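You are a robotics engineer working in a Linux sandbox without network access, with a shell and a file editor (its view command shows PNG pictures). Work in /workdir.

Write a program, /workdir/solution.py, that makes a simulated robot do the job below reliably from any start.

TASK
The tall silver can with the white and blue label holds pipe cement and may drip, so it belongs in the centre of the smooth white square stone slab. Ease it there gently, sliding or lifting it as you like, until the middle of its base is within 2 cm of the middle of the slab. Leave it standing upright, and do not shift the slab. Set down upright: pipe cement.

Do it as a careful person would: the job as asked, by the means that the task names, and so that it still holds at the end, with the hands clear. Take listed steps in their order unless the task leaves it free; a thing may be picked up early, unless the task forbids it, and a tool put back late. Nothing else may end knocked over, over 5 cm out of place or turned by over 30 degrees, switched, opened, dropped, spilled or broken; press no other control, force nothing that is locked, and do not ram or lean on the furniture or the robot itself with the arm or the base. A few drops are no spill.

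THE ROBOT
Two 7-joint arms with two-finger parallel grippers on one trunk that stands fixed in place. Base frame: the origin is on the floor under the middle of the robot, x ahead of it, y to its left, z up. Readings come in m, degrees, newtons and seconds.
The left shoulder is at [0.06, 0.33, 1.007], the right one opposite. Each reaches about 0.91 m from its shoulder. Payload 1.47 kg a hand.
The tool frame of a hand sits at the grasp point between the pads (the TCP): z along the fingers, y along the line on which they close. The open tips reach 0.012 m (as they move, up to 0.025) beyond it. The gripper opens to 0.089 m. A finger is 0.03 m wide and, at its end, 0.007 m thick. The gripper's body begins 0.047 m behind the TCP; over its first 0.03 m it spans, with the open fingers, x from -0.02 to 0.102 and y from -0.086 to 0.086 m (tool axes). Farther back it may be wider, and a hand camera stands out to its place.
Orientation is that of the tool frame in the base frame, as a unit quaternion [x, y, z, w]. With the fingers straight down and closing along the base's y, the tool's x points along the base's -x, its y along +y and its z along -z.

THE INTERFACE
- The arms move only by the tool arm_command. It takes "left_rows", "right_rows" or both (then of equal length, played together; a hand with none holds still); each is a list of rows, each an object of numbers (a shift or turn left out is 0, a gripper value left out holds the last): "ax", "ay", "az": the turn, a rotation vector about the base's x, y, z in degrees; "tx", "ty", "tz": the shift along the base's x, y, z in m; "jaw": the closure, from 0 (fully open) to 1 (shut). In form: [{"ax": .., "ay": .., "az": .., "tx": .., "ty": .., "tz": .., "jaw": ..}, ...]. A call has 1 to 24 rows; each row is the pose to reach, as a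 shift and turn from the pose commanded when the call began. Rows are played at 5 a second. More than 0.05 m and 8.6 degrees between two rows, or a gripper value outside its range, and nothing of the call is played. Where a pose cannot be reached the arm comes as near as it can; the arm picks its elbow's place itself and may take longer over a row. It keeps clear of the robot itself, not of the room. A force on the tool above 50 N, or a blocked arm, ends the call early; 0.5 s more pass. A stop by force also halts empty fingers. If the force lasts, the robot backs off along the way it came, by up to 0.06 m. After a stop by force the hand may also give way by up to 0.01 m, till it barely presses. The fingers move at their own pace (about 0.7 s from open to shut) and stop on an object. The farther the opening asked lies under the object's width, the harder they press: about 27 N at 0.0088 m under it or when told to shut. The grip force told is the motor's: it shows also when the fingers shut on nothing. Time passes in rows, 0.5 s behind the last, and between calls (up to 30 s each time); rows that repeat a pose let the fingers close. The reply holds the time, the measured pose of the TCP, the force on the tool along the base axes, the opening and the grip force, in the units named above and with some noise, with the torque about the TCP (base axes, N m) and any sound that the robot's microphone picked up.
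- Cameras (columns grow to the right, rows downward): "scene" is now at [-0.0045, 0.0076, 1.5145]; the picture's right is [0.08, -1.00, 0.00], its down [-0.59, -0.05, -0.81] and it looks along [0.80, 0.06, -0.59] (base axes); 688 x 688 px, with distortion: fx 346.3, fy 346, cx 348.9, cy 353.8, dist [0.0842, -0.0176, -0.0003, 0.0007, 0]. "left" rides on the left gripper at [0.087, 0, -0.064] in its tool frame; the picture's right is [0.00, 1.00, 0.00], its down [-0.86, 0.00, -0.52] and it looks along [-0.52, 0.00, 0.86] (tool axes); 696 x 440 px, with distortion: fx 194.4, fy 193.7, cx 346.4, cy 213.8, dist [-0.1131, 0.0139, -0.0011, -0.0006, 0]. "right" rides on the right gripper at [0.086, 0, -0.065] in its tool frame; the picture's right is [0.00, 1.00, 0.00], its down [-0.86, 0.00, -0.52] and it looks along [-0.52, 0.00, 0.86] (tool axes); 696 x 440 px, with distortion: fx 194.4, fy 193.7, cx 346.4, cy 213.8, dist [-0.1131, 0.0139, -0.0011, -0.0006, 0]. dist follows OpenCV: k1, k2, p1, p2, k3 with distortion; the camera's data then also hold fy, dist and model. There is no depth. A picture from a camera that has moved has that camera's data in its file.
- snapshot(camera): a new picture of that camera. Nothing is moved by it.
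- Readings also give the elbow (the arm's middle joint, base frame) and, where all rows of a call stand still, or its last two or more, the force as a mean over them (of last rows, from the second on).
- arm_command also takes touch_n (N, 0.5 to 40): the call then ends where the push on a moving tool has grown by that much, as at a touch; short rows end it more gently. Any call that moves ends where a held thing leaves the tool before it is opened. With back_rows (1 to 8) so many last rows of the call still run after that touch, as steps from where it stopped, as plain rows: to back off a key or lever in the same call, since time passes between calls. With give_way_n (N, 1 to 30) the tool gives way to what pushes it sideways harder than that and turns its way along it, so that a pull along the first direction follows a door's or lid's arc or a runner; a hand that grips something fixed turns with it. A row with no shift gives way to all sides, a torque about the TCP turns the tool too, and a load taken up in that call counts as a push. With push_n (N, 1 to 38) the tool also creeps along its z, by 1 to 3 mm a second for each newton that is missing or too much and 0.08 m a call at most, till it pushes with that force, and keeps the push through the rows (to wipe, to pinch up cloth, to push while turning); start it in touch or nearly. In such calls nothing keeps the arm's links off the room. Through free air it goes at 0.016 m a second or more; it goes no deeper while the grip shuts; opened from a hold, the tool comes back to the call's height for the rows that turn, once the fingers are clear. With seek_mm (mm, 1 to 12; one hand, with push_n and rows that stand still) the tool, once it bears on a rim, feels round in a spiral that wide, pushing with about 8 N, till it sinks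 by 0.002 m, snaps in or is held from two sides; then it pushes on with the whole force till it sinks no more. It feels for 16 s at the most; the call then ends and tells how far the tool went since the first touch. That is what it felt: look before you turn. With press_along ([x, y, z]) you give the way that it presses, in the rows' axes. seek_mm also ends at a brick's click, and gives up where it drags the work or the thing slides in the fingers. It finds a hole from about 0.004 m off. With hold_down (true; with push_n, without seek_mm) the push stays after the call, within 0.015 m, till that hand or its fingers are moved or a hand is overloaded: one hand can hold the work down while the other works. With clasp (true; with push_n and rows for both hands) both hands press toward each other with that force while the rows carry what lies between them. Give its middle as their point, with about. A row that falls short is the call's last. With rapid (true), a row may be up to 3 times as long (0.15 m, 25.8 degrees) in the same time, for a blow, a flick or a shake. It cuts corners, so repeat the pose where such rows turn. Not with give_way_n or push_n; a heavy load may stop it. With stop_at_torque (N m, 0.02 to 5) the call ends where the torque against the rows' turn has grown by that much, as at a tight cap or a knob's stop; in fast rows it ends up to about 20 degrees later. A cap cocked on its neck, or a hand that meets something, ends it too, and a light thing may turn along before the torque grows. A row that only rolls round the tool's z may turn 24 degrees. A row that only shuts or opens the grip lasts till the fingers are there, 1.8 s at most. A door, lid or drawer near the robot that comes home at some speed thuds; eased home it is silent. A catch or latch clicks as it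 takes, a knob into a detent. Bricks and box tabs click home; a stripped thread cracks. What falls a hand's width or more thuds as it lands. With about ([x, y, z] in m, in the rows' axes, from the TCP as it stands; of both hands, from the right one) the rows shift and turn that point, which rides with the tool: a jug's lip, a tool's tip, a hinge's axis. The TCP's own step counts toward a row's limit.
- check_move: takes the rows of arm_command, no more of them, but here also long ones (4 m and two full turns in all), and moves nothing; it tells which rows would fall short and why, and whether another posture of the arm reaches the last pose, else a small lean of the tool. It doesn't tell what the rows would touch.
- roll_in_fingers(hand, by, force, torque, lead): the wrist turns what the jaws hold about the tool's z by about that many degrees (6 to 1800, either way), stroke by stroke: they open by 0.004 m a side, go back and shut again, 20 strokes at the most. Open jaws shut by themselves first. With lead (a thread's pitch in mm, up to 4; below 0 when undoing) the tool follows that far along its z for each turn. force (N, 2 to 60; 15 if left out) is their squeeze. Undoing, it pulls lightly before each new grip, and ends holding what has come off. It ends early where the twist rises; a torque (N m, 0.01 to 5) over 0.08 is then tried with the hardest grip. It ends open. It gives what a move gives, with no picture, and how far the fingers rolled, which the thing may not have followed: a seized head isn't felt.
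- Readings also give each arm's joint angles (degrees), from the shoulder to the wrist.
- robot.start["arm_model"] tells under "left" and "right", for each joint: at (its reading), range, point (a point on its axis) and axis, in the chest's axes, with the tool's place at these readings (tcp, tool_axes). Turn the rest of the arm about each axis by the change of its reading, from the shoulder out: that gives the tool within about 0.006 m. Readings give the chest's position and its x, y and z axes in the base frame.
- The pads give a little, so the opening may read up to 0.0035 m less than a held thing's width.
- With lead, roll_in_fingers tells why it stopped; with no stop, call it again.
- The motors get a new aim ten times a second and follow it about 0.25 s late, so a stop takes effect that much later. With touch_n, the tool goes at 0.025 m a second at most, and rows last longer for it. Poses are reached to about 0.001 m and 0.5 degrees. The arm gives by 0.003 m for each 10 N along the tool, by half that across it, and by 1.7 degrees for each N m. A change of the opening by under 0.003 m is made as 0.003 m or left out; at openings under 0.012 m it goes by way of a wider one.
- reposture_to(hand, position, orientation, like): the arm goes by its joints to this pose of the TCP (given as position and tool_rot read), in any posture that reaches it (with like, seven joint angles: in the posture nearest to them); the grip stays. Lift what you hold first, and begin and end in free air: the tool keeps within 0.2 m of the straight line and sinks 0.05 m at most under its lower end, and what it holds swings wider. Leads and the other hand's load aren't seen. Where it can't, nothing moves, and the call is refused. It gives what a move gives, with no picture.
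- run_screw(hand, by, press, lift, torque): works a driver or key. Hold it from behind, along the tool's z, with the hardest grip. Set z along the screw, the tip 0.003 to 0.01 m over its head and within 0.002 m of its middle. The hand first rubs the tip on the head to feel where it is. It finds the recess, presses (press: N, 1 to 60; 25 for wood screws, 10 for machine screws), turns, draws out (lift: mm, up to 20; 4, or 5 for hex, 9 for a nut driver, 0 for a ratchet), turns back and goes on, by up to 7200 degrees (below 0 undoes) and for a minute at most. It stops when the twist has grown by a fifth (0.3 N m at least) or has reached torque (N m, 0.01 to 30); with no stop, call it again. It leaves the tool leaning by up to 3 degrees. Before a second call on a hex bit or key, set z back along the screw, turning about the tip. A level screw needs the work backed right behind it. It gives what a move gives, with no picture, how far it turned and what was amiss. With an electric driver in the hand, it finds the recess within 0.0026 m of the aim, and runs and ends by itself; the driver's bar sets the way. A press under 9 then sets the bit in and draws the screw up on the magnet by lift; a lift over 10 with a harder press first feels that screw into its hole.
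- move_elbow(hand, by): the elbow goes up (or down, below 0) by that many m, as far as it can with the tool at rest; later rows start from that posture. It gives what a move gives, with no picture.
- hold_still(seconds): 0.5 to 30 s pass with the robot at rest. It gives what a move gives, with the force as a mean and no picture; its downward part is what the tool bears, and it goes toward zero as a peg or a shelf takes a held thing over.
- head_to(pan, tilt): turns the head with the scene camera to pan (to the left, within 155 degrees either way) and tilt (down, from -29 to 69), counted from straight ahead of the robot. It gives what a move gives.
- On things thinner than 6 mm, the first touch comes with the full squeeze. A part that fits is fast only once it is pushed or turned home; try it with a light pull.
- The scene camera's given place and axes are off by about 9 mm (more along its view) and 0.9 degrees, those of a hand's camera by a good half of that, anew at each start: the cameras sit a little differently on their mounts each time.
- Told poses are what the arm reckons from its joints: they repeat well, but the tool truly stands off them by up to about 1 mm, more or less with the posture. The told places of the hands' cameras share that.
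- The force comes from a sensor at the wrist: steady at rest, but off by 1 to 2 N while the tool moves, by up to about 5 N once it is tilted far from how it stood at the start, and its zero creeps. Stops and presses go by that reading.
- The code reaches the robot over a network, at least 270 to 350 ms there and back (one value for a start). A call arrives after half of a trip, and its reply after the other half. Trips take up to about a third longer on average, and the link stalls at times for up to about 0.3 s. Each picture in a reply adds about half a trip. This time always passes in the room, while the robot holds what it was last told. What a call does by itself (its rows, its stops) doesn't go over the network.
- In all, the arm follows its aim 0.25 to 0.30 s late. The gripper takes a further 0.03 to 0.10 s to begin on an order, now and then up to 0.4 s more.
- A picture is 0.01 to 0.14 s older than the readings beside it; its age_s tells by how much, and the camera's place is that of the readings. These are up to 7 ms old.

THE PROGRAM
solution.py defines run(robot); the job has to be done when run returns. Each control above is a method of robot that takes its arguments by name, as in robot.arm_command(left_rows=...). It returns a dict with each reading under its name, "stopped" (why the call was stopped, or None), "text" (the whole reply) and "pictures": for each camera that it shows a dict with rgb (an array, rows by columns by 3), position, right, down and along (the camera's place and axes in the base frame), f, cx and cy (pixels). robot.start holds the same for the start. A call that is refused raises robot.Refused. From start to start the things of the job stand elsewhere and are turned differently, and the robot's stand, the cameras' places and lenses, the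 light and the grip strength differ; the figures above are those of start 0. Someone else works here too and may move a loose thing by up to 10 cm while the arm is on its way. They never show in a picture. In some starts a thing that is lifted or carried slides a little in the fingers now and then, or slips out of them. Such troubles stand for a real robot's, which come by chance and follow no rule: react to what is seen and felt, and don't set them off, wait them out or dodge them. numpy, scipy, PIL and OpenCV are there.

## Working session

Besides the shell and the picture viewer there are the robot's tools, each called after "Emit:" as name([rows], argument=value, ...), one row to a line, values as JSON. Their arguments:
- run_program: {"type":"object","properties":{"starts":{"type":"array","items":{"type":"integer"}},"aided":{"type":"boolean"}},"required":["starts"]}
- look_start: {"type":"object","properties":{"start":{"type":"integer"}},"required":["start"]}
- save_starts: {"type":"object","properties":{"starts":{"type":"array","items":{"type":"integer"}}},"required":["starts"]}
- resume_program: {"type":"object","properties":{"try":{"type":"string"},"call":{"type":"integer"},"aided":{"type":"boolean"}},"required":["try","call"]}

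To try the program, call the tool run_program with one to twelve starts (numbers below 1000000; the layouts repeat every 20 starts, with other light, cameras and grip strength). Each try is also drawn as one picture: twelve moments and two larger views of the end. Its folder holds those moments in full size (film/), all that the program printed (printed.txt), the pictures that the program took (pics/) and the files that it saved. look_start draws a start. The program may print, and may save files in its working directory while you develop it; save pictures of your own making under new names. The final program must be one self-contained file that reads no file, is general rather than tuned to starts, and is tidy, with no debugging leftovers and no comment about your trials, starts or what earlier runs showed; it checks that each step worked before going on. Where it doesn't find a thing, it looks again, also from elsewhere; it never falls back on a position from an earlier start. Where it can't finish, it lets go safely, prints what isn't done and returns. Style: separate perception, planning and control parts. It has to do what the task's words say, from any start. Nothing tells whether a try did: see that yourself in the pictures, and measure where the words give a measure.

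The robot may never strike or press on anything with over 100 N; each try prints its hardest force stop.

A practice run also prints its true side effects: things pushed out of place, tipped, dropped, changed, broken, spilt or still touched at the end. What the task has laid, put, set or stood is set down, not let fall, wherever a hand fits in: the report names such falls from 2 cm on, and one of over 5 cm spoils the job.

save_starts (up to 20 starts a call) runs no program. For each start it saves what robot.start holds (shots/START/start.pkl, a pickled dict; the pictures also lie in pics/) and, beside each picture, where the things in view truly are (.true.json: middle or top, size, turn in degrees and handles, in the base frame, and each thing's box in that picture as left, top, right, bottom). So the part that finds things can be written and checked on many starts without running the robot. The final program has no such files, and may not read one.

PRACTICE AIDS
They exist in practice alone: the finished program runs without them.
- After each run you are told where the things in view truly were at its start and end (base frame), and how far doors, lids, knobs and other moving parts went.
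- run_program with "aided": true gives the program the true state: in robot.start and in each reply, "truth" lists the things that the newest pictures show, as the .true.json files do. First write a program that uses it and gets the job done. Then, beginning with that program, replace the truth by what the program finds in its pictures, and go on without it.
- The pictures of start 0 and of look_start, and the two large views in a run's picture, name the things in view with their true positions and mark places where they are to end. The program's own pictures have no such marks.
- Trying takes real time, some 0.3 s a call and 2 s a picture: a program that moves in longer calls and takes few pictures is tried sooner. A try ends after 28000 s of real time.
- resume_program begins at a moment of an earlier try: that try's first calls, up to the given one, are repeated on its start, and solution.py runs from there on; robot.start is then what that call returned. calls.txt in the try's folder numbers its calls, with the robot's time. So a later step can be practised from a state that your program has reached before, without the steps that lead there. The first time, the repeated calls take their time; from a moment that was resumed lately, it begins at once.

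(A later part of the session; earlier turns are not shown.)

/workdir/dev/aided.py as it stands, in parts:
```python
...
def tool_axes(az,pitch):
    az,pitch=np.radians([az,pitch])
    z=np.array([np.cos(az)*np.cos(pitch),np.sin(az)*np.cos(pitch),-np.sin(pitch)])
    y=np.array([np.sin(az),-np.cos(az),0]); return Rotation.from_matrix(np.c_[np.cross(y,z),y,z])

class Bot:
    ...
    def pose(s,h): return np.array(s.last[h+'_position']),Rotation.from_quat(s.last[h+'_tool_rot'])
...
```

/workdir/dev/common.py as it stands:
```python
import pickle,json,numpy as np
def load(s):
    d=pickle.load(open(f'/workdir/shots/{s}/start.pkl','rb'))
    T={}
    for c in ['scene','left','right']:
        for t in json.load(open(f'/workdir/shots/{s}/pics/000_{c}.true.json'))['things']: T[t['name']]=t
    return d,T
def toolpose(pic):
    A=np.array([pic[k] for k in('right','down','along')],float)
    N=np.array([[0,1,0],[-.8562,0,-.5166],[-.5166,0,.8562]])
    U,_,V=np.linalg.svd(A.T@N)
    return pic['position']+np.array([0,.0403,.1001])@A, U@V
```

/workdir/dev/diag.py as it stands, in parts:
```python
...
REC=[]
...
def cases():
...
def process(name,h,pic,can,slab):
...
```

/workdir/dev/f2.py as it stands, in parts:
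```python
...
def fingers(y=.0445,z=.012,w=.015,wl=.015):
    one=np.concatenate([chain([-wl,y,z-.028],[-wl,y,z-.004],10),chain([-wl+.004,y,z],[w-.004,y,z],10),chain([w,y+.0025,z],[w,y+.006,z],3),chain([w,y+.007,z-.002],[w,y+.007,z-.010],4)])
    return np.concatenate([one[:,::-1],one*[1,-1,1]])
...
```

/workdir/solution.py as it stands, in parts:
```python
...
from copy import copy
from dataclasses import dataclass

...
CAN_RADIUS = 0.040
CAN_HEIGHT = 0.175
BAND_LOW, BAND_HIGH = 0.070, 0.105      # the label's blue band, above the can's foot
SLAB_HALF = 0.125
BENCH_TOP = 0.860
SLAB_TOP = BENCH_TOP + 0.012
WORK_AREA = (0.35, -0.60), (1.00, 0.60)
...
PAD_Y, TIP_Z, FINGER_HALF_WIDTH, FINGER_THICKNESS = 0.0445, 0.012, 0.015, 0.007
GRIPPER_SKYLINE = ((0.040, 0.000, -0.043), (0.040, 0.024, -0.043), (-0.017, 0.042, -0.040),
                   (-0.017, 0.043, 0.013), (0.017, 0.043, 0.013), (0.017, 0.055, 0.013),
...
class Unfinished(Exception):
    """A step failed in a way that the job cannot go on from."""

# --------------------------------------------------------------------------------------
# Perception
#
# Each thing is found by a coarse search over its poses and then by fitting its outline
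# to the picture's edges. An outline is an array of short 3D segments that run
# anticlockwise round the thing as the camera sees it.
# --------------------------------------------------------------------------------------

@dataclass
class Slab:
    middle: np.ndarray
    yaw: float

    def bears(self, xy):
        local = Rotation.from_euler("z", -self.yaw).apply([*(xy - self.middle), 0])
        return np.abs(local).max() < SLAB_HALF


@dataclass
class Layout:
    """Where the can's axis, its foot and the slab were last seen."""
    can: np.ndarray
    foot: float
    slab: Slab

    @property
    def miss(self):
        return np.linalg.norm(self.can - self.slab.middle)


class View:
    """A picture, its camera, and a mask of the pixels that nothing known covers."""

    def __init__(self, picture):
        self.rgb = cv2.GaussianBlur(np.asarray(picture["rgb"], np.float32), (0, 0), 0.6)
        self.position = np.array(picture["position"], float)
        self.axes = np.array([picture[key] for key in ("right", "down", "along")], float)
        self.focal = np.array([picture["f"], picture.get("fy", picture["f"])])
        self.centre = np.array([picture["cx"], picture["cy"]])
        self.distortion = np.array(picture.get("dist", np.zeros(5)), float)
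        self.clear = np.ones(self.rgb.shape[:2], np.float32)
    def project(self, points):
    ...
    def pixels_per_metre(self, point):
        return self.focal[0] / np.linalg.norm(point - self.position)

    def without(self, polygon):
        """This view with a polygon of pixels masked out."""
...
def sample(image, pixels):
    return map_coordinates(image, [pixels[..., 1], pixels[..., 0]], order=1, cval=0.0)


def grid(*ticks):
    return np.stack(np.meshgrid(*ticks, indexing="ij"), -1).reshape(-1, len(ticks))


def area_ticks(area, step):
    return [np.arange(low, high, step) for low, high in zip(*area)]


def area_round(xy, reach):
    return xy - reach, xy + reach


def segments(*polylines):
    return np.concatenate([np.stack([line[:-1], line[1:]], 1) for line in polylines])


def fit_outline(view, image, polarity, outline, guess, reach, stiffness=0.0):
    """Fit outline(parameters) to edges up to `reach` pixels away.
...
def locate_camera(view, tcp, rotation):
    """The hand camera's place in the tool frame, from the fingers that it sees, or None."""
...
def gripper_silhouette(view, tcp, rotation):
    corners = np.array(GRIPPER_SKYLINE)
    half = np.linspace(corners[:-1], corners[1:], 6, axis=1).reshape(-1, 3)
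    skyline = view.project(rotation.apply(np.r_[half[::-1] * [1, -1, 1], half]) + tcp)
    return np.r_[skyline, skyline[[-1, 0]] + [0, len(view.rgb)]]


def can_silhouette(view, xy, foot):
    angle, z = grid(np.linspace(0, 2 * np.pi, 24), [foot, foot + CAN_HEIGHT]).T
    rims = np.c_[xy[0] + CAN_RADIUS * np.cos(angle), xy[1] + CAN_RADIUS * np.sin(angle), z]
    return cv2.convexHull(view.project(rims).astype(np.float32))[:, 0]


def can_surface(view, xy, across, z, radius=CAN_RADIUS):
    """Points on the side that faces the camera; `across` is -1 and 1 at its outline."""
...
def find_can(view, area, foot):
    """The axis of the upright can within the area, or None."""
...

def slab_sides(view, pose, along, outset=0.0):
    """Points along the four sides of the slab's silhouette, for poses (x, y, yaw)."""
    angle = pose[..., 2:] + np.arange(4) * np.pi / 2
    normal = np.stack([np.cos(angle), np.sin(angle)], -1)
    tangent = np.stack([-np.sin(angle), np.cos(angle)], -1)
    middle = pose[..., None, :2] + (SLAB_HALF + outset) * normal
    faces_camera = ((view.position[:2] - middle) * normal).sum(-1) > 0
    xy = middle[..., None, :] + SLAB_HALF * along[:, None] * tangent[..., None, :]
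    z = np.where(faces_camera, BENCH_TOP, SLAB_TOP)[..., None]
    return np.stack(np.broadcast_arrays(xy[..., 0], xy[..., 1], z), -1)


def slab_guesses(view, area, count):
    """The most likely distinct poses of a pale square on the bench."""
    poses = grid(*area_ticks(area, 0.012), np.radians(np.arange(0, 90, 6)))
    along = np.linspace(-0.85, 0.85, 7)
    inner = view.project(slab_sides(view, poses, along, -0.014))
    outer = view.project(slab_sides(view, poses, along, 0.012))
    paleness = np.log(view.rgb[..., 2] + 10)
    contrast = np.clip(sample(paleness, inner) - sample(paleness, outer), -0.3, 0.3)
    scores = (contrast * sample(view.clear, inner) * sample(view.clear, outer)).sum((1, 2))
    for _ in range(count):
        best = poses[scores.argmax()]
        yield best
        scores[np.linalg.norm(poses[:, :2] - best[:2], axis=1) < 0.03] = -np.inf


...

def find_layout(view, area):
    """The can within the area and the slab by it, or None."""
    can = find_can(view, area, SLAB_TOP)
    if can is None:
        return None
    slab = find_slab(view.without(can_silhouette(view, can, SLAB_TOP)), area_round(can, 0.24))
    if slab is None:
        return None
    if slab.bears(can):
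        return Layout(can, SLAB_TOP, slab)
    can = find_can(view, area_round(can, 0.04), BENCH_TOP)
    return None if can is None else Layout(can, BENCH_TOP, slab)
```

View /tmp/a.png

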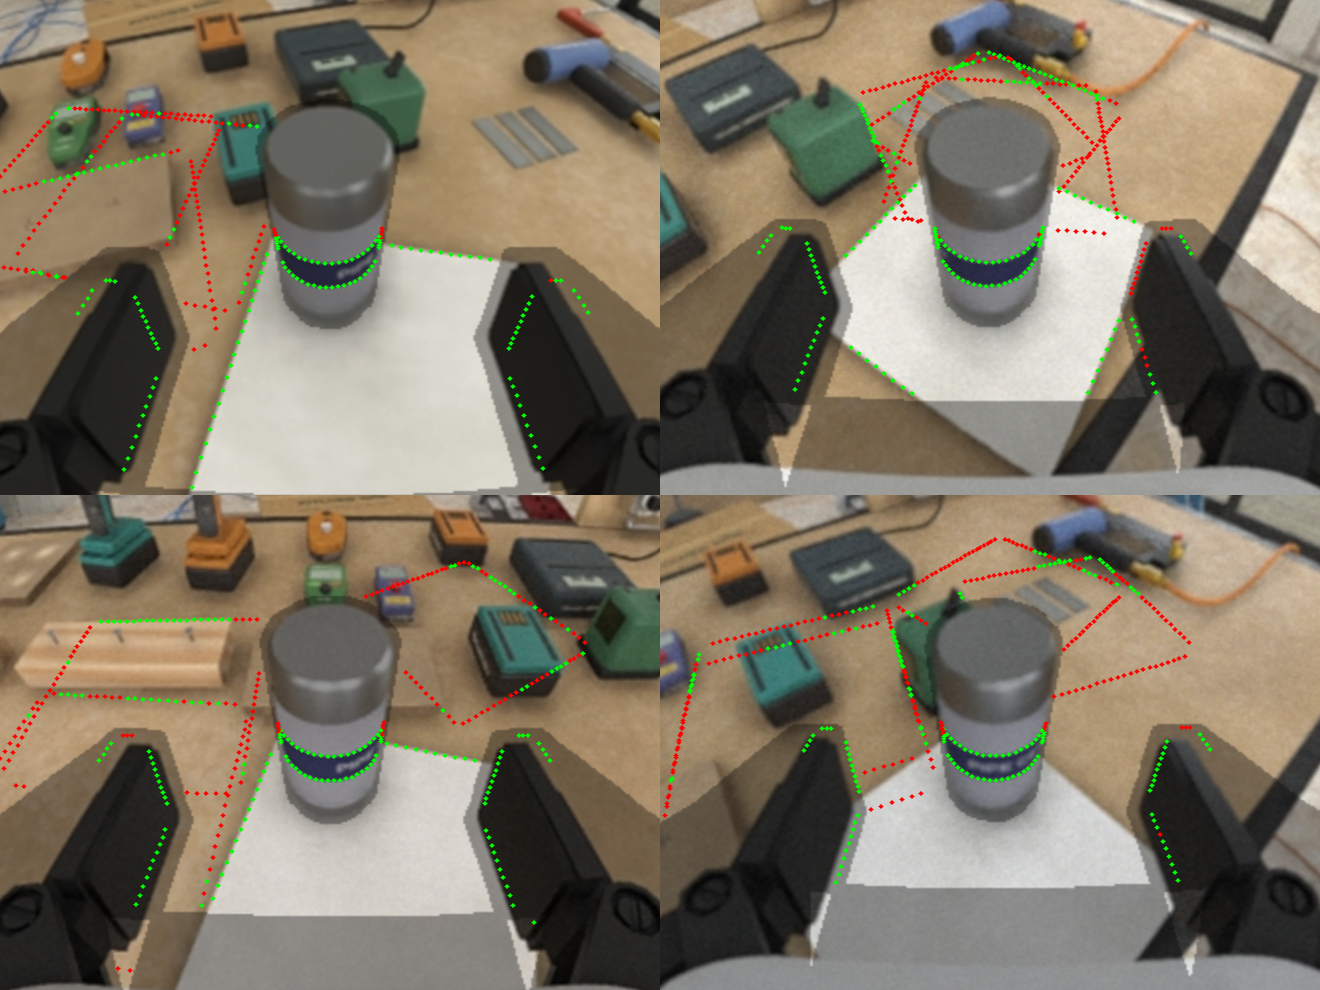

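```bash
cd /workdir; python3 - <<'E'
s=open('solution.py').read()
a=s.index("def slab_guesses"); b=s.index("def find_layout")
s=s[:a]+'''def whiteness(view, can):
    """How near each pixel comes to the white of the can's label (0 to 1)."""
    across = np.linspace(-0.6, 0.6, 9)
    label = view.project(can_surface(view, can, across, SLAB_TOP + BAND_LOW - 0.025))
    red, blue = (np.log((image + 10) / (np.median(sample(image, label)) + 10))
                 for image in (view.rgb[..., 0], view.rgb[..., 2]))
    return np.clip(np.minimum((0.38 - red + blue) / 0.12, (blue + 0.7) / 0.2), 0, 1)


def slab_guesses(view, white, area, count):
    """The most likely distinct poses of a white square on the bench."""
    poses = grid(*area_ticks(area, 0.012), np.radians(np.arange(0, 90, 6)))
    along = np.linspace(-0.85, 0.85, 9)
    inner = view.project(slab_sides(view, poses, along, -0.014))
    outer = view.project(slab_sides(view, poses, along, 0.012))
    inside, outside = sample(white, inner), sample(white, outer)
    votes = inside * (1 - outside) * sample(view.clear, outer) - (1 - inside)
    scores = (votes * sample(view.clear, inner)).sum((1, 2))
    for _ in range(count):
        best = poses[scores.argmax()]
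        yield best
        scores[np.linalg.norm(poses[:, :2] - best[:2], axis=1) < 0.02] = -np.inf


def has_white_face(view, white, pose):
    ticks = np.linspace(-0.85, 0.85, 11) * SLAB_HALF
    face = Rotation.from_euler("z", pose[2]).apply(grid(ticks, ticks, [SLAB_TOP]))
    pixels = view.project(face + [*pose[:2], 0])
    pixels = pixels[sample(view.clear, pixels) > 0.99]
    return len(pixels) >= 20 and sample(white, pixels).mean() > 0.8


def find_slab(view, can):
    """The slab under or near the can, if two adjoining sides of it show, or None."""
    white = whiteness(view, can)
    view = view.without(can_silhouette(view, can, SLAB_TOP))
    along = np.linspace(-0.94, 0.94, 25)

    def outline(fit):       # its last figure takes up the camera's error in range
        return segments(*slab_sides(view, fit[:3], along, fit[3]))

    best, most = None, 0
    for guess in slab_guesses(view, white, area_round(can, 0.24), 3):
        reach = 0.016 * view.pixels_per_metre([*guess[:2], SLAB_TOP])
        fit, on_edge, in_view = fit_outline(view, view.rgb[..., 2], 1, outline, np.r_[guess, 0],
                                            reach, stiffness=np.array([0, 0, 0, 300]))
        per_direction = on_edge.reshape(2, 2, -1).sum((0, 2))
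        if (on_edge.sum() > max(most, 0.65 * in_view.sum()) and per_direction.min() >= 8
                and abs(fit[3]) < 0.008 and has_white_face(view, white, fit[:3])):
            best, most = Slab(fit[:2], fit[2]), on_edge.sum()
    return best


'''+s[b:]
s=s.replace("find_slab(view.without(can_silhouette(view, can, SLAB_TOP)), area_round(can, 0.24))","find_slab(view, can)")
s=s.replace("(0.040, 0.000, -0.043), (0.040, 0.024, -0.043), (-0.017, 0.042, -0.040),","(0.037, 0.000, -0.047), (0.037, 0.023, -0.047), (-0.017, 0.042, -0.030),")
open('solution.py','w').write(s)
E
cd dev;  python3 diag.py | grep -v near| sed 's/band ....\/.... //' | cut -c1-150; python3 diag.py 7hover 9hover 15hover 5end >/dev/null
```

```text
s0 54/56 66/69 65/68 37/77 can[ 12.5 -21.4] slab[ 14.1 -21.9]
s1 53/56 63/63 63/63 63/63 can[-1.9  2.8] slab[0.7 3.3]
s2 51/56 75/78 43/78 75/78 can[  3.1 -21.4] slab[  6.2 -19.8]
s3 54/56 75/77 75/77 76/78 can[14.7 -3.4] slab[19.6 -2.3]
s4 50/56 84/84 84/84 84/84 can[12.2 -2.9] slab[12.9 -3.2]
s5 56/56 77/81 78/82 78/82 can[11.9  1.9] slab[17.7  0.9]
s6 46/56 77/80 78/80 78/80 can[-9.3 -5.7] slab[-4.5 -4.3]
s7 49/56 64/82 34/84 64/82 can[-3.9  7.6] slab[-2.1  8.5]
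s8 49/56 67/82 67/82 41/80 can[15.3 -8.6] slab[20.3 -6.6]
s9 44/56 75/79 75/79 75/79 can[-16.2  13.9] slab[-15.1  14.3]
s10 53/56 57/67 57/67 53/65 can[-0.4 16.9] slab[ 0.  16.9]
s11 56/56 58/64 56/64 26/65 can[-5.4 14.8] slab[-5.1 16.9]
s12 45/56 65/80 58/77 51/82 NONE
s13 51/56 79/79 79/79 43/96 can[-8.3  4.6] slab[-9.1  6.3]
s14 55/56 77/77 77/77 44/75 can[-5.2 13.5] slab[-0.5 15.6]
s15 45/56 71/81 70/81 70/81 can[-6.9 -2.9] slab[ 1.  -7.9]
s16 50/56 78/85 78/85 78/85 can[ 8.4 -8.8] slab[10.5 -9.2]
s17 51/56 76/81 75/80 75/80 can[ 14.8 -15.6] slab[ 17. -16.]
s18 49/56 76/81 75/81 77/81 can[28.4 -4.5] slab[27.9 -6.1]
s19 47/56 82/82 82/82 82/82 can[7.5 3.4] slab[11.6  3.1]
1clear 54/56 63/63 63/63 63/63 can[-2.   2.9] slab[0.7 3.5]
1hover fing[ 88.9 100. ] 52/56 71/71 71/71 8/34 can[ 0.4 -1.7] slab[ 0.6 -5.1]
1pre fing[92.6 96.3] 56/56 65/65 65/65 38/59 can[-0.1 -0.7] slab[ 0.1 -3.8]
1end fing[ 74.1 100. ] 55/56 52/52 52/52 13/26 can[ 0.2 -2.1] slab[-0.2 -4.3]
14clear 55/56 77/77 78/78 44/75 can[-5.2 13.6] slab[-0.2 15.4]
14hover fing[ 96.3 100. ] 52/56 69/69 69/69 70/70 can[0.6 2.4] slab[3.  5.2]
14pre fing[100.   59.3] 55/56 61/61 61/61 21/46 can[-0.2  1.6] slab[1.8 3.9]
14end fing[100.   81.5] 53/56 44/44 44/44 24/40 can[1.1 2.9] slab[2.  3.8]
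15clear 45/56 73/81 73/81 74/81 can[-6.8 -2.9] slab[ 1.  -7.9]
15hover fing[ 96.3 100. ] 49/56 40/40 40/40 21/32 can[-0.4  2.3] slab[0.6 1.4]
15pre fing[ 96.3 100. ] 50/56 33/33 0/20 0/12 can[-0.   1.9] slab[1.1 1. ]
15end fing[ 96.3 100. ] 56/56 72/72 40/74 38/74 can[0.4 2.1] slab[1.4 1.1]
3clear 53/56 77/77 78/78 75/75 can[14.7 -3.3] slab[19.5 -2.3]
3hover fing[100. 100.] 54/56 60/63 61/63 22/64 can[-1.   0.4] slab[-0.6  3.3]
3pre fing[100. 100.] 56/56 60/61 60/61 44/62 can[-1.4 -0.6] slab[-1.3  1.4]
3end fing[100.   77.8] 52/56 71/71 71/71 33/73 can[-1.3  0.2] slab[-0.4  2.1]
5clear 56/56 80/82 80/81 80/82 can[12.   1.9] slab[17.   0.6]
5hover fing[ 85.2 100. ] 55/56 71/71 71/71 32/58 can[1.9 0.5] slab[ 2.2 -0.6]
5pre fing[ 70.4 100. ] 55/56 64/64 64/64 30/53 can[1.4 0.3] slab[ 1.5 -0.4]
5end fing[ 40.7 100. ] 54/56 48/48 22/32 18/25 can[2.  0.5] slab[ 2.  -0.2]
7clear 50/56 77/82 15/82 77/82 can[-3.8  7.4] slab[-2.4  8.4]
7hover fing[100.   88.9] 47/56 29/29 19/28 29/29 can[-1.  -0.4] slab[-0.8 -1.4]
7pre fing[100.   96.3] 48/56 17/17 18/18 18/18 NONE
7end fing[100.   92.6] 54/56 68/68 68/68 68/68 can[-1.1 -0.3] slab[-0.6 -1.3]
8clear 49/56 81/82 80/82 81/82 can[15.2 -8.7] slab[20.3 -6.9]
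8hover fing[100. 100.] 50/56 30/30 30/30 11/96 can[ 0.5 -0.3] slab[ 1.3 -0.7]
8pre fing[100. 100.] 52/56 34/34 29/30 34/34 can[ 0.1 -0.3] slab[ 1.7 -0.5]
8end fing[96.3 88.9] 56/56 63/63 63/63 63/63 can[0.5 0.4] slab[ 2.2 -0.3]
9clear 46/56 75/79 75/79 75/79 can[-16.3  14.1] slab[-15.2  14.2]
9hover fing[ 85.2 100. ] 48/56 19/19 19/19 0/8 can[-1.3 -1. ] slab[ 0.1 -0.3]
9pre fing[ 88.9 100. ] 48/56 12/12 12/12 12/12 NONE
9end fing[ 74.1 100. ] 53/56 44/44 21/33 21/30 can[-0.5 -1.1] slab[-0.7 -1. ]
```

View /tmp/a.png

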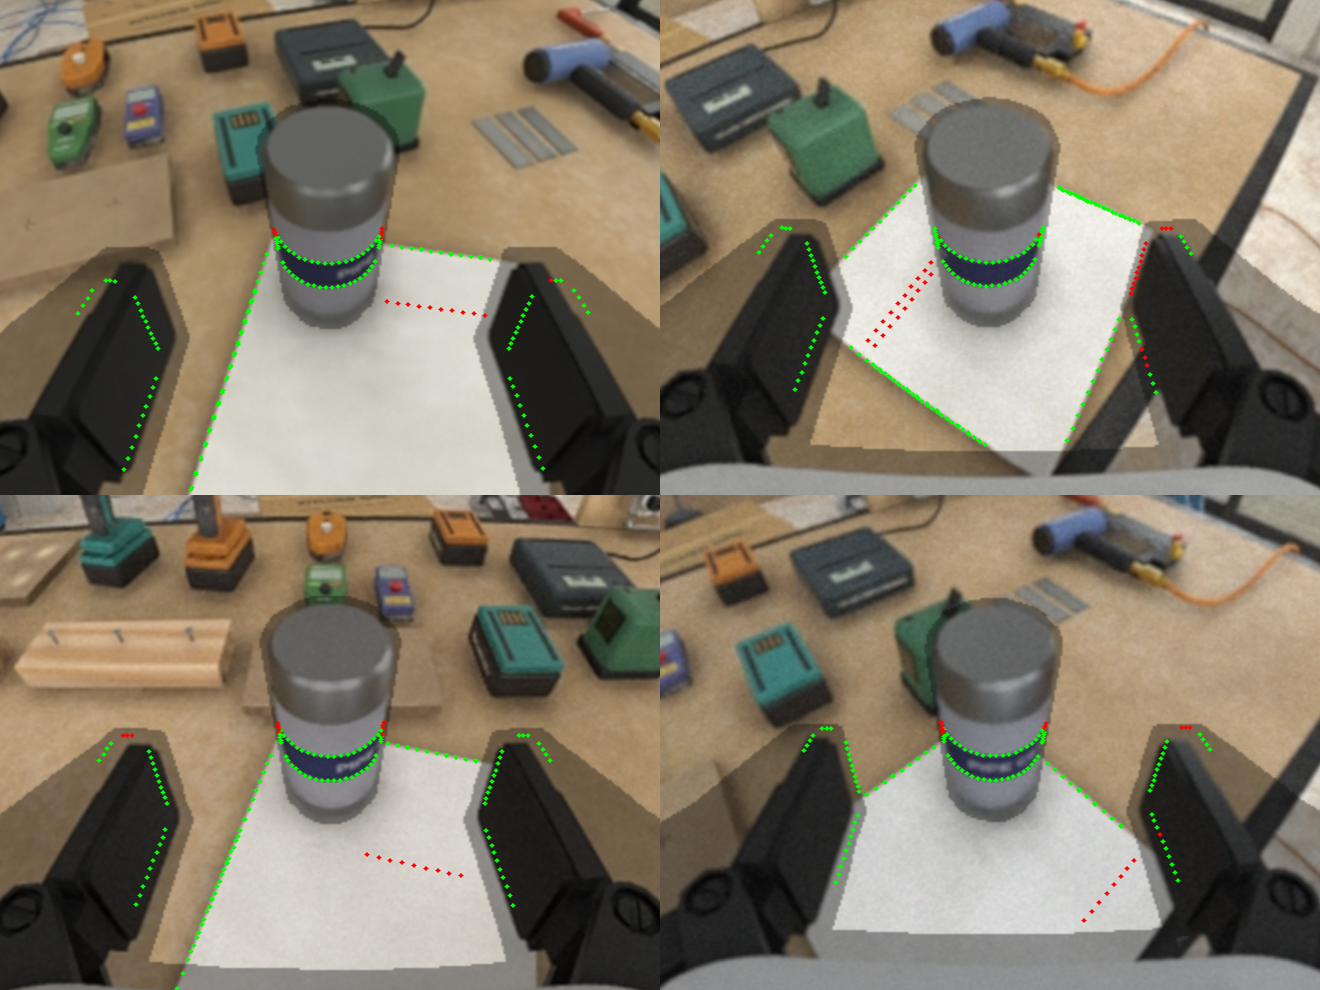

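```bash
cd /workdir/dev; python3 - <<'E'
from diag import *
for c in cases():
    if c[0].startswith('s'):
        txt,L,v=process(*c)
        r=max(REC[1:],key=lambda r:r[3][1].sum())
        print(c[0],round(r[3][0][3]*1000,1),end=' | ')
E
```

```text
s0 -0.6 | s1 -1.6 | s2 2.9 | s3 1.6 | s4 1.6 | s5 2.3 | s6 -1.7 | s7 -0.5 | s8 -0.8 | s9 0.5 | s10 -0.1 | s11 -0.8 | s12 -11.0 | s13 2.4 | s14 0.3 | s15 -3.8 | s16 -0.4 | s17 0.6 | s18 3.0 | s19 -0.7 | 
```

```bash
cd /workdir/dev; python3 diag.py s12 s15
```

```text
s12 band 0.88/0.24 45/56 65/80 58/77 51/82 NONE
s15 band 0.98/0.26 45/56 71/81 70/81 70/81 can[-6.9 -2.9] slab[ 1.  -7.9]
```

View /tmp/a.png

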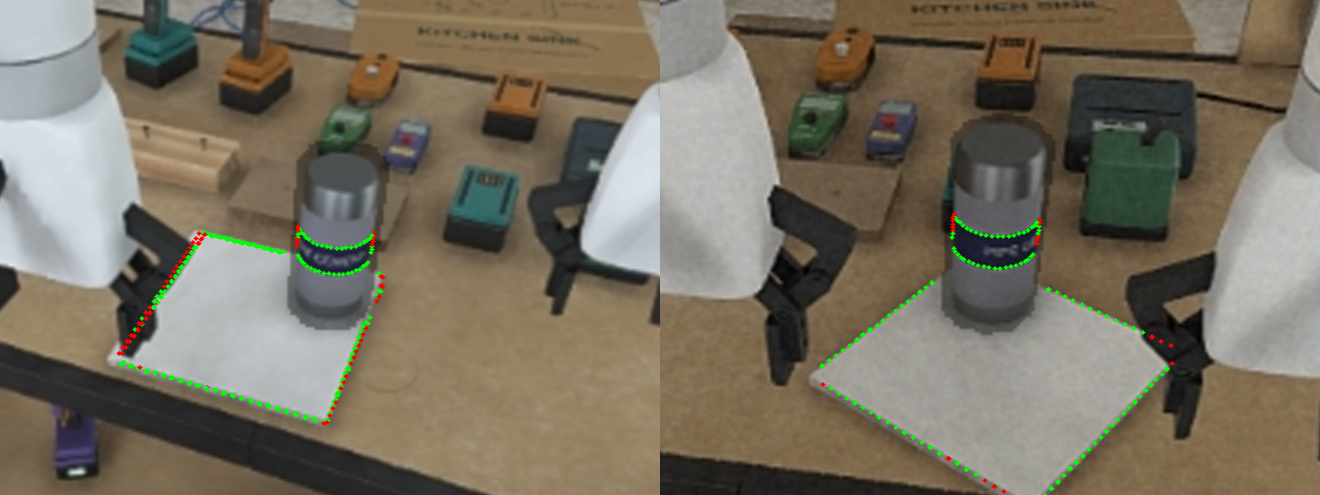

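```bash
cd /workdir; python3 - <<'E'
s=open('solution.py').read()
s=s.replace('''    best, most = None, 0
''','''    best, best_score = None, 0
''')
s=s.replace('''        if (on_edge.sum() > max(most, 0.65 * in_view.sum()) and per_direction.min() >= 8
                and abs(fit[3]) < 0.008 and has_white_face(view, white, fit[:3])):
            best, most = Slab(fit[:2], fit[2]), on_edge.sum()
''','''        score = on_edge.sum() - 2.5 * (in_view & ~on_edge).sum()
        if (score > best_score and per_direction.min() >= 8 and abs(fit[3]) < 0.008
                and has_white_face(view, white, fit[:3])):
            best, best_score = Slab(fit[:2], fit[2]), score
''')
s=s.replace("from dataclasses import dataclass","from dataclasses import dataclass, replace")
s=s.replace('''def slab_sides(''','''def lid_is_at(view, xy, foot):
    """Whether the can's plain grey lid fills the place where it is expected."""
    angle, radius = grid(np.linspace(0, 2 * np.pi, 24, endpoint=False), [0.012, 0.027]).T
    pixels = view.project(np.c_[xy[0] + radius * np.cos(angle), xy[1] + radius * np.sin(angle),
                                np.full(len(angle), foot + CAN_HEIGHT)])
    colours = np.log([sample(view.rgb[..., k], pixels) + 10 for k in range(3)])
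    usual = np.median(colours, axis=1, keepdims=True)
    return np.ptp(usual) < 0.25 and (np.abs(colours - usual).max(0) < 0.15).mean() > 0.92


def slab_sides(''')
s+='''

# --------------------------------------------------------------------------------------
# Planning
# --------------------------------------------------------------------------------------

SIDES = {"left": 1, "right": -1}
SHOULDER_X, SHOULDER_Y = 0.06, 0.33
EASY_REACH = 0.68           # from the shoulder, the arm neither folded nor stretched
GRIP_PITCH = 15.0           # keeps the wrist well above the bench
GRIP_HEIGHT = 0.145         # above the can's foot, so that it hangs straight
GRIP_GAP = 0.006            # the TCP stays this short of the axis, the palm off the lid
STANDOFF = 0.10             # from the axis, with the fingertips well clear of the can
CLEARANCE = 0.010           # between the carried can and the slab
CARRY_STEP = 0.025          # the load is felt after each such step


@dataclass
class Pose:
    """A TCP position with the fingers' heading and downward pitch; the jaws close level."""
    position: np.ndarray
    heading: float
    pitch: float

    @property
    def ahead(self):
        return np.array([np.cos(np.radians(self.heading)), np.sin(np.radians(self.heading))])

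    @property
    def rotation(self):
        return Rotation.from_euler("ZYZ", [self.heading, 90 + self.pitch, 180], degrees=True)

    def moved(self, ahead=0.0, up=0.0):
        return replace(self, position=self.position + [*(ahead * self.ahead), up])

    def way_to(self, other, step, turn_step=np.inf):
        """Evenly spaced poses from here (left out) to the other one."""
        start, end = (np.r_[p.position, p.heading, p.pitch] for p in (self, other))
        change = end - start
        count = max(np.linalg.norm(change[:3]) / step, np.linalg.norm(change[3:]) / turn_step, 1)
        return [Pose(row[:3], *row[3:])
                for row in np.linspace(start, end, int(np.ceil(count)) + 1)[1:]]


def shoulder(hand):
    return np.array([SHOULDER_X, SIDES[hand] * SHOULDER_Y])


def parked(hand):
    """Fingers down, high and to the side, out of the head camera's way."""
    return Pose(np.array([0.33, SIDES[hand] * 0.37, 1.22]), -SIDES[hand] * 180.0, 90.0)


def overhead(pose):
    """A pose above this one, from which the hand is free to swing round."""
    return Pose(np.r_[pose.position[:2], 1.20], pose.heading, 40.0)


class Plan:
    """The poses in which one hand, pointing away from its shoulder, moves the can."""

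    def __init__(self, hand, layout):
        away = layout.can - shoulder(hand)
        self.axis = Pose(np.r_[layout.can, layout.foot + GRIP_HEIGHT],
                         np.degrees(np.arctan2(away[1], away[0])), GRIP_PITCH)
        to_middle = layout.slab.middle - layout.can
        self.grip = self.before_can(GRIP_GAP)
        self.lifted = self.grip.moved(up=SLAB_TOP - layout.foot + CLEARANCE)
        self.over_goal = replace(self.lifted, position=self.lifted.position + [*to_middle, 0])
        self.lookout = self.axis.moved(ahead=min(to_middle @ self.axis.ahead, 0) - 0.14, up=0.095)
        self.strain = max(abs(np.linalg.norm(xy - shoulder(hand)) - EASY_REACH)
                          for xy in (layout.can, layout.slab.middle))

    def before_can(self, gap):
        return self.axis.moved(ahead=-gap)

    @property
    def route(self):
        return [self.lookout, self.before_can(STANDOFF), self.grip, self.over_goal,
                self.over_goal.moved(ahead=GRIP_GAP - STANDOFF, up=-CLEARANCE)]


# --------------------------------------------------------------------------------------
# Control
# --------------------------------------------------------------------------------------

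ROW_TIME, MAX_ROWS, TURN_STEP = 0.2, 24, 7.5
FREE_SPEED, NEAR_SPEED, CARRY_SPEED, LIFT_SPEED = 0.15, 0.05, 0.025, 0.0125
TOUCH_FORCE = 3.5
MIN_LOAD = 2.5              # with less than this on the hand, the can is not hanging in it
GOAL_TOLERANCE = 0.010      # half of what is allowed, the rest is for errors of measurement
MAX_ROUNDS = 12
HEAD_VIEWS = ((0, 42), (25, 42), (-25, 42))


class Arm:
    """One arm with its gripper and camera, and its latest readings."""

    def __init__(self, robot, hand):
        self.robot, self.hand, self.reading = robot, hand, robot.start
        self.camera_place = None
        self.calibrated(View(robot.start["pictures"][hand]))

    def read(self, name):
        return np.array(self.reading[f"{self.hand}_{name}"], float)

    @property
    def rotation(self):
        return Rotation.from_quat(self.read("tool_rot"))

    @property
    def pose(self):
        x, y, z = self.rotation.as_matrix().T
        lowest = -180 - SIDES[self.hand] * 90       # headings follow the wrist's free turn
        heading = (np.degrees(np.arctan2(y[0], -y[1])) - lowest) % 360 + lowest
        return Pose(self.read("position"), heading, np.degrees(np.arctan2(-z[2], x[2])))

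    @property
    def upward_force(self):
        return self.read("wrist_force")[2]

    def rows(self, poses):
        tcp, back = self.read("position"), self.rotation.inv()
        values = [np.r_[pose.position - tcp, (pose.rotation * back).as_rotvec(degrees=True)]
                  for pose in poses]
        return [dict(zip(("tx", "ty", "tz", "ax", "ay", "az"), row.tolist())) for row in values]

    def command(self, rows, **options):
        self.reading = self.robot.arm_command(**{f"{self.hand}_rows": rows}, **options)
        return self.reading["stopped"] is None

    def reaches(self, route):
        way = [self.pose]
        for pose in route:
            way += way[-1].way_to(pose, 0.3, 30.0)
        reply = self.robot.check_move(**{f"{self.hand}_rows": self.rows(way[1:])})
        return "every row is in reach" in reply["text"]

    def try_move(self, target, speed, **options):
        """Go straight to the target; tells whether the hand got there unhindered."""
        way = self.pose.way_to(target, speed * ROW_TIME, TURN_STEP)
        for first in range(0, len(way), MAX_ROWS):
            if not self.command(self.rows(way[first:first + MAX_ROWS]), **options):
                return False
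        return np.linalg.norm(self.read("position") - target.position) < 0.008

    def move(self, target, speed=FREE_SPEED):
        if not self.try_move(target, speed):
            reason = self.reading["stopped"] or "it fell short"
            raise Unfinished(f"the {self.hand} arm did not get through free air ({reason})")

    def feel_to(self, target, speed=CARRY_SPEED, force=TOUCH_FORCE):
        return self.try_move(target, speed, touch_n=force)

    def set_jaw(self, closure):
        self.command([{"jaw": closure}] * 3)
        return float(self.read("opening"))

    def park(self):
        if self.pose.pitch < 30:
            self.move(overhead(self.pose))
        self.move(parked(self.hand))

    def calibrated(self, view):
        """The view placed by the open fingers and with the gripper masked, or None."""
        tcp, rotation = self.read("position"), self.rotation
        place = locate_camera(view, tcp, rotation)
        if place is not None:
            self.camera_place = place
        if self.camera_place is None:
            return None
        view.position = tcp + rotation.apply(self.camera_place)
        return view.without(gripper_silhouette(view, tcp, rotation))

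    def look(self):
        self.reading = self.robot.hold_still(seconds=0.5)
        return self.calibrated(take_view(self.robot, self.hand))


def take_view(robot, camera):
    return View(robot.snapshot(camera=camera)["pictures"][camera])


def survey(robot, arms):
    """Find the layout with the head camera, turning the head if need be."""
    for arm in arms:
        arm.park()
    for head in (None, *HEAD_VIEWS):
        if head is not None:
            robot.head_to(pan=head[0], tilt=head[1])
        layout = find_layout(take_view(robot, "scene"), WORK_AREA)
        if layout is not None:
            return layout
    raise Unfinished("the head camera finds no upright can by the slab")


def bring_arm(arms, layout):
    """Bring the arm that reaches the job most easily over the bench."""
    plans = {arm: Plan(arm.hand, layout) for arm in arms}
    for arm in sorted(arms, key=lambda arm: plans[arm].strain):
        entry = overhead(plans[arm].lookout)
        if arm.reaches([entry, *plans[arm].route]):
            arm.move(entry)
            return arm
    raise Unfinished("neither arm reaches both the can and the slab's middle")


def measure(arm, layout):
    """The layout as the hand camera sees it now, from one of two places, or None."""
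    lookout = Plan(arm.hand, layout).lookout
    for pose in (lookout, lookout.moved(up=0.06)):
        arm.move(pose)
        view = arm.look()
        seen = view and find_layout(view, area_round(layout.can, 0.2))
        if seen:
            return seen
    return None


def close_in(arm, layout):
    """Bring the open fingers round the can, aiming anew on the way.

    Returns the plan for the can as last seen, or None if it has moved or was touched.
    """
    for gap, leeway in ((STANDOFF, 0.015), (0.06, 0.005)):
        if not arm.feel_to(Plan(arm.hand, layout).before_can(gap)):
            return None
        can = find_can(arm.look(), area_round(layout.can, 0.04), layout.foot)
        if can is None or np.linalg.norm(can - layout.can) > leeway:
            return None
        layout = replace(layout, can=can)
    plan = Plan(arm.hand, layout)
    if arm.feel_to(plan.grip) and lid_is_at(arm.look(), layout.can, layout.foot):
        return plan
    return None


def carry(arm, plan):
    """Grip the can and take it toward the goal for as long as it hangs in the fingers.

    However that ends, the can is set down and the fingers are opened.
    """
    unloaded = arm.upward_force

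    def load():
        return unloaded - arm.upward_force

    try:
        if abs(arm.set_jaw(1.0) - 2 * CAN_RADIUS) > 0.005:
            print("The fingers did not close on the can.")
            return
        free = arm.try_move(plan.lifted, LIFT_SPEED)
        for pose in plan.lifted.way_to(plan.over_goal, CARRY_STEP):
            if not free or load() < MIN_LOAD:
                print("The can no longer hangs free in the fingers; taking it anew.")
                return
            free = arm.feel_to(pose)
    finally:
        lowest = plan.grip.position[2] - 0.005
        for _ in range(3):
            if load() < MIN_LOAD:
                break
            below = arm.pose.moved(up=lowest - arm.pose.position[2])
            arm.feel_to(below, LIFT_SPEED, max(0.7 * load(), 2.0))
        arm.set_jaw(0.0)


def shift_can(arm, layout):
    """Have one go at the job and draw back; returns the layout that is now expected."""
    plan = None
    try:
        plan = close_in(arm, layout)
        if plan is None:
            print("The can is not where it was seen; looking again.")
        else:
            carry(arm, plan)
    finally:
        here = arm.pose
        can = here.moved(ahead=GRIP_GAP).position[:2] if plan else layout.can
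        gap = (can - here.position[:2]) @ here.ahead
        arm.move(here.moved(ahead=min(gap - STANDOFF, 0)), NEAR_SPEED)
    return Layout(can, SLAB_TOP if layout.slab.bears(can) else BENCH_TOP, layout.slab)


def centre_can(robot):
    """Move the can until it is seen upright in the middle; returns how far off it is."""
    arms = [Arm(robot, hand) for hand in SIDES]
    arm = expected = None
    for rounds_left in reversed(range(MAX_ROUNDS)):
        if expected is None:
            expected = survey(robot, arms)
            arm = bring_arm(arms, expected)
        seen = measure(arm, expected)
        if seen is None:
            expected = None
        elif seen.miss < GOAL_TOLERANCE:
            return seen.miss
        elif rounds_left == 0:
            raise Unfinished(f"the can still stands {seen.miss * 1000:.0f} mm from the middle")
        elif not arm.reaches(Plan(arm.hand, seen).route):
            expected = None
        elif np.linalg.norm(seen.can - expected.can) > 0.04:
            expected = seen     # it has been moved: look from the proper place first
        else:
            expected = shift_can(arm, seen)
    raise Unfinished("the hand camera does not find the can and the slab")


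def run(robot):
    try:
        miss = centre_can(robot)
    except (Unfinished, robot.Refused) as reason:
        print(f"Not done: the can is not known to be in the slab's middle, as {reason}.")
    else:
        print(f"Done: the can stands upright {miss * 1000:.0f} mm from the slab's middle.")
'''
open('solution.py','w').write(s)
E
cd dev; python3 - <<'E'
from diag import *
import aided
for az,p in [(30,15),(-180,90),(100,40)]:
    print((S.Pose(np.zeros(3),az,p).rotation*aided.tool_axes(az,p).inv()).magnitude())
for f in sorted(glob.glob('../runs/003*/log.pkl')):
    log=pickle.load(open(f,'rb')); T={x['name']:x for x in log[0][2]['truth']}
    can=np.array(T['pipe cement can']['centre'][:2])
    for t,h,r in log:
        if h=='scene' or t not in('hover','around','near'): continue
        pic=r['pictures'][h]; v=S.View(pic); p,M=toolpose(pic); R=Rotation.from_matrix(M); m=S.locate_camera(v,p,R)
        if m is not None: mount=m
        v.position=p+R.apply(mount)
        if t=='near': est=S.find_can(v,S.area_round(can+.001,.04),.872); print(f[12:-8],'near err',(est-can)*1000,end=' ')
        if t=='around':
            u=M[:2,2]/np.linalg.norm(M[:2,2]); w=M[:2,1]
            print('fing',None if m is None else (m-m0)*1000,''.join('x' if S.lid_is_at(v,est+u*d,.872) else '.' for d in np.arange(-.02,.0201,.002)),''.join('x' if S.lid_is_at(v,est+w*d,.872) else '.' for d in np.arange(-.02,.0201,.002)))
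        if t=='hover': m0=mount
E
```

```text
1.6711069443220838e-16
1.3691967456605067e-16
1.5700924586837747e-16
start1 near err [ 0.5 -0.9] fing None ......xxxxxxxxxx..... ......xxxxxxxxx......
start14 near err [0.1 1.8] fing None ......xxxxxxxxx...... ......xxxxxxxxx......
start15 near err [0.6 1.8] fing None ...x..xxxxxxxxx...... ......xxxxxxxxx......
start3 near err [-0.8 -0.3] fing None ......xxxxxxxxx...... ......xxxxxxxxx......
start5 near err [ 1.8 -0.4] fing None ......xxxxxxxxxx..... ......xxxxxxxxxx.....
start7 near err [-0.4 -0.3] fing [-0.3 -0.   9.3] ...........xxxxxxx... .....................
start8 near err [ 0.4 -1.1] fing None ......xxxxxxxxx...... .......xxxxxxxxx.....
start9 near err [-0.6 -1.4] fing None .......xxxxxxxxx..... ......xxxxxxxxx......
```

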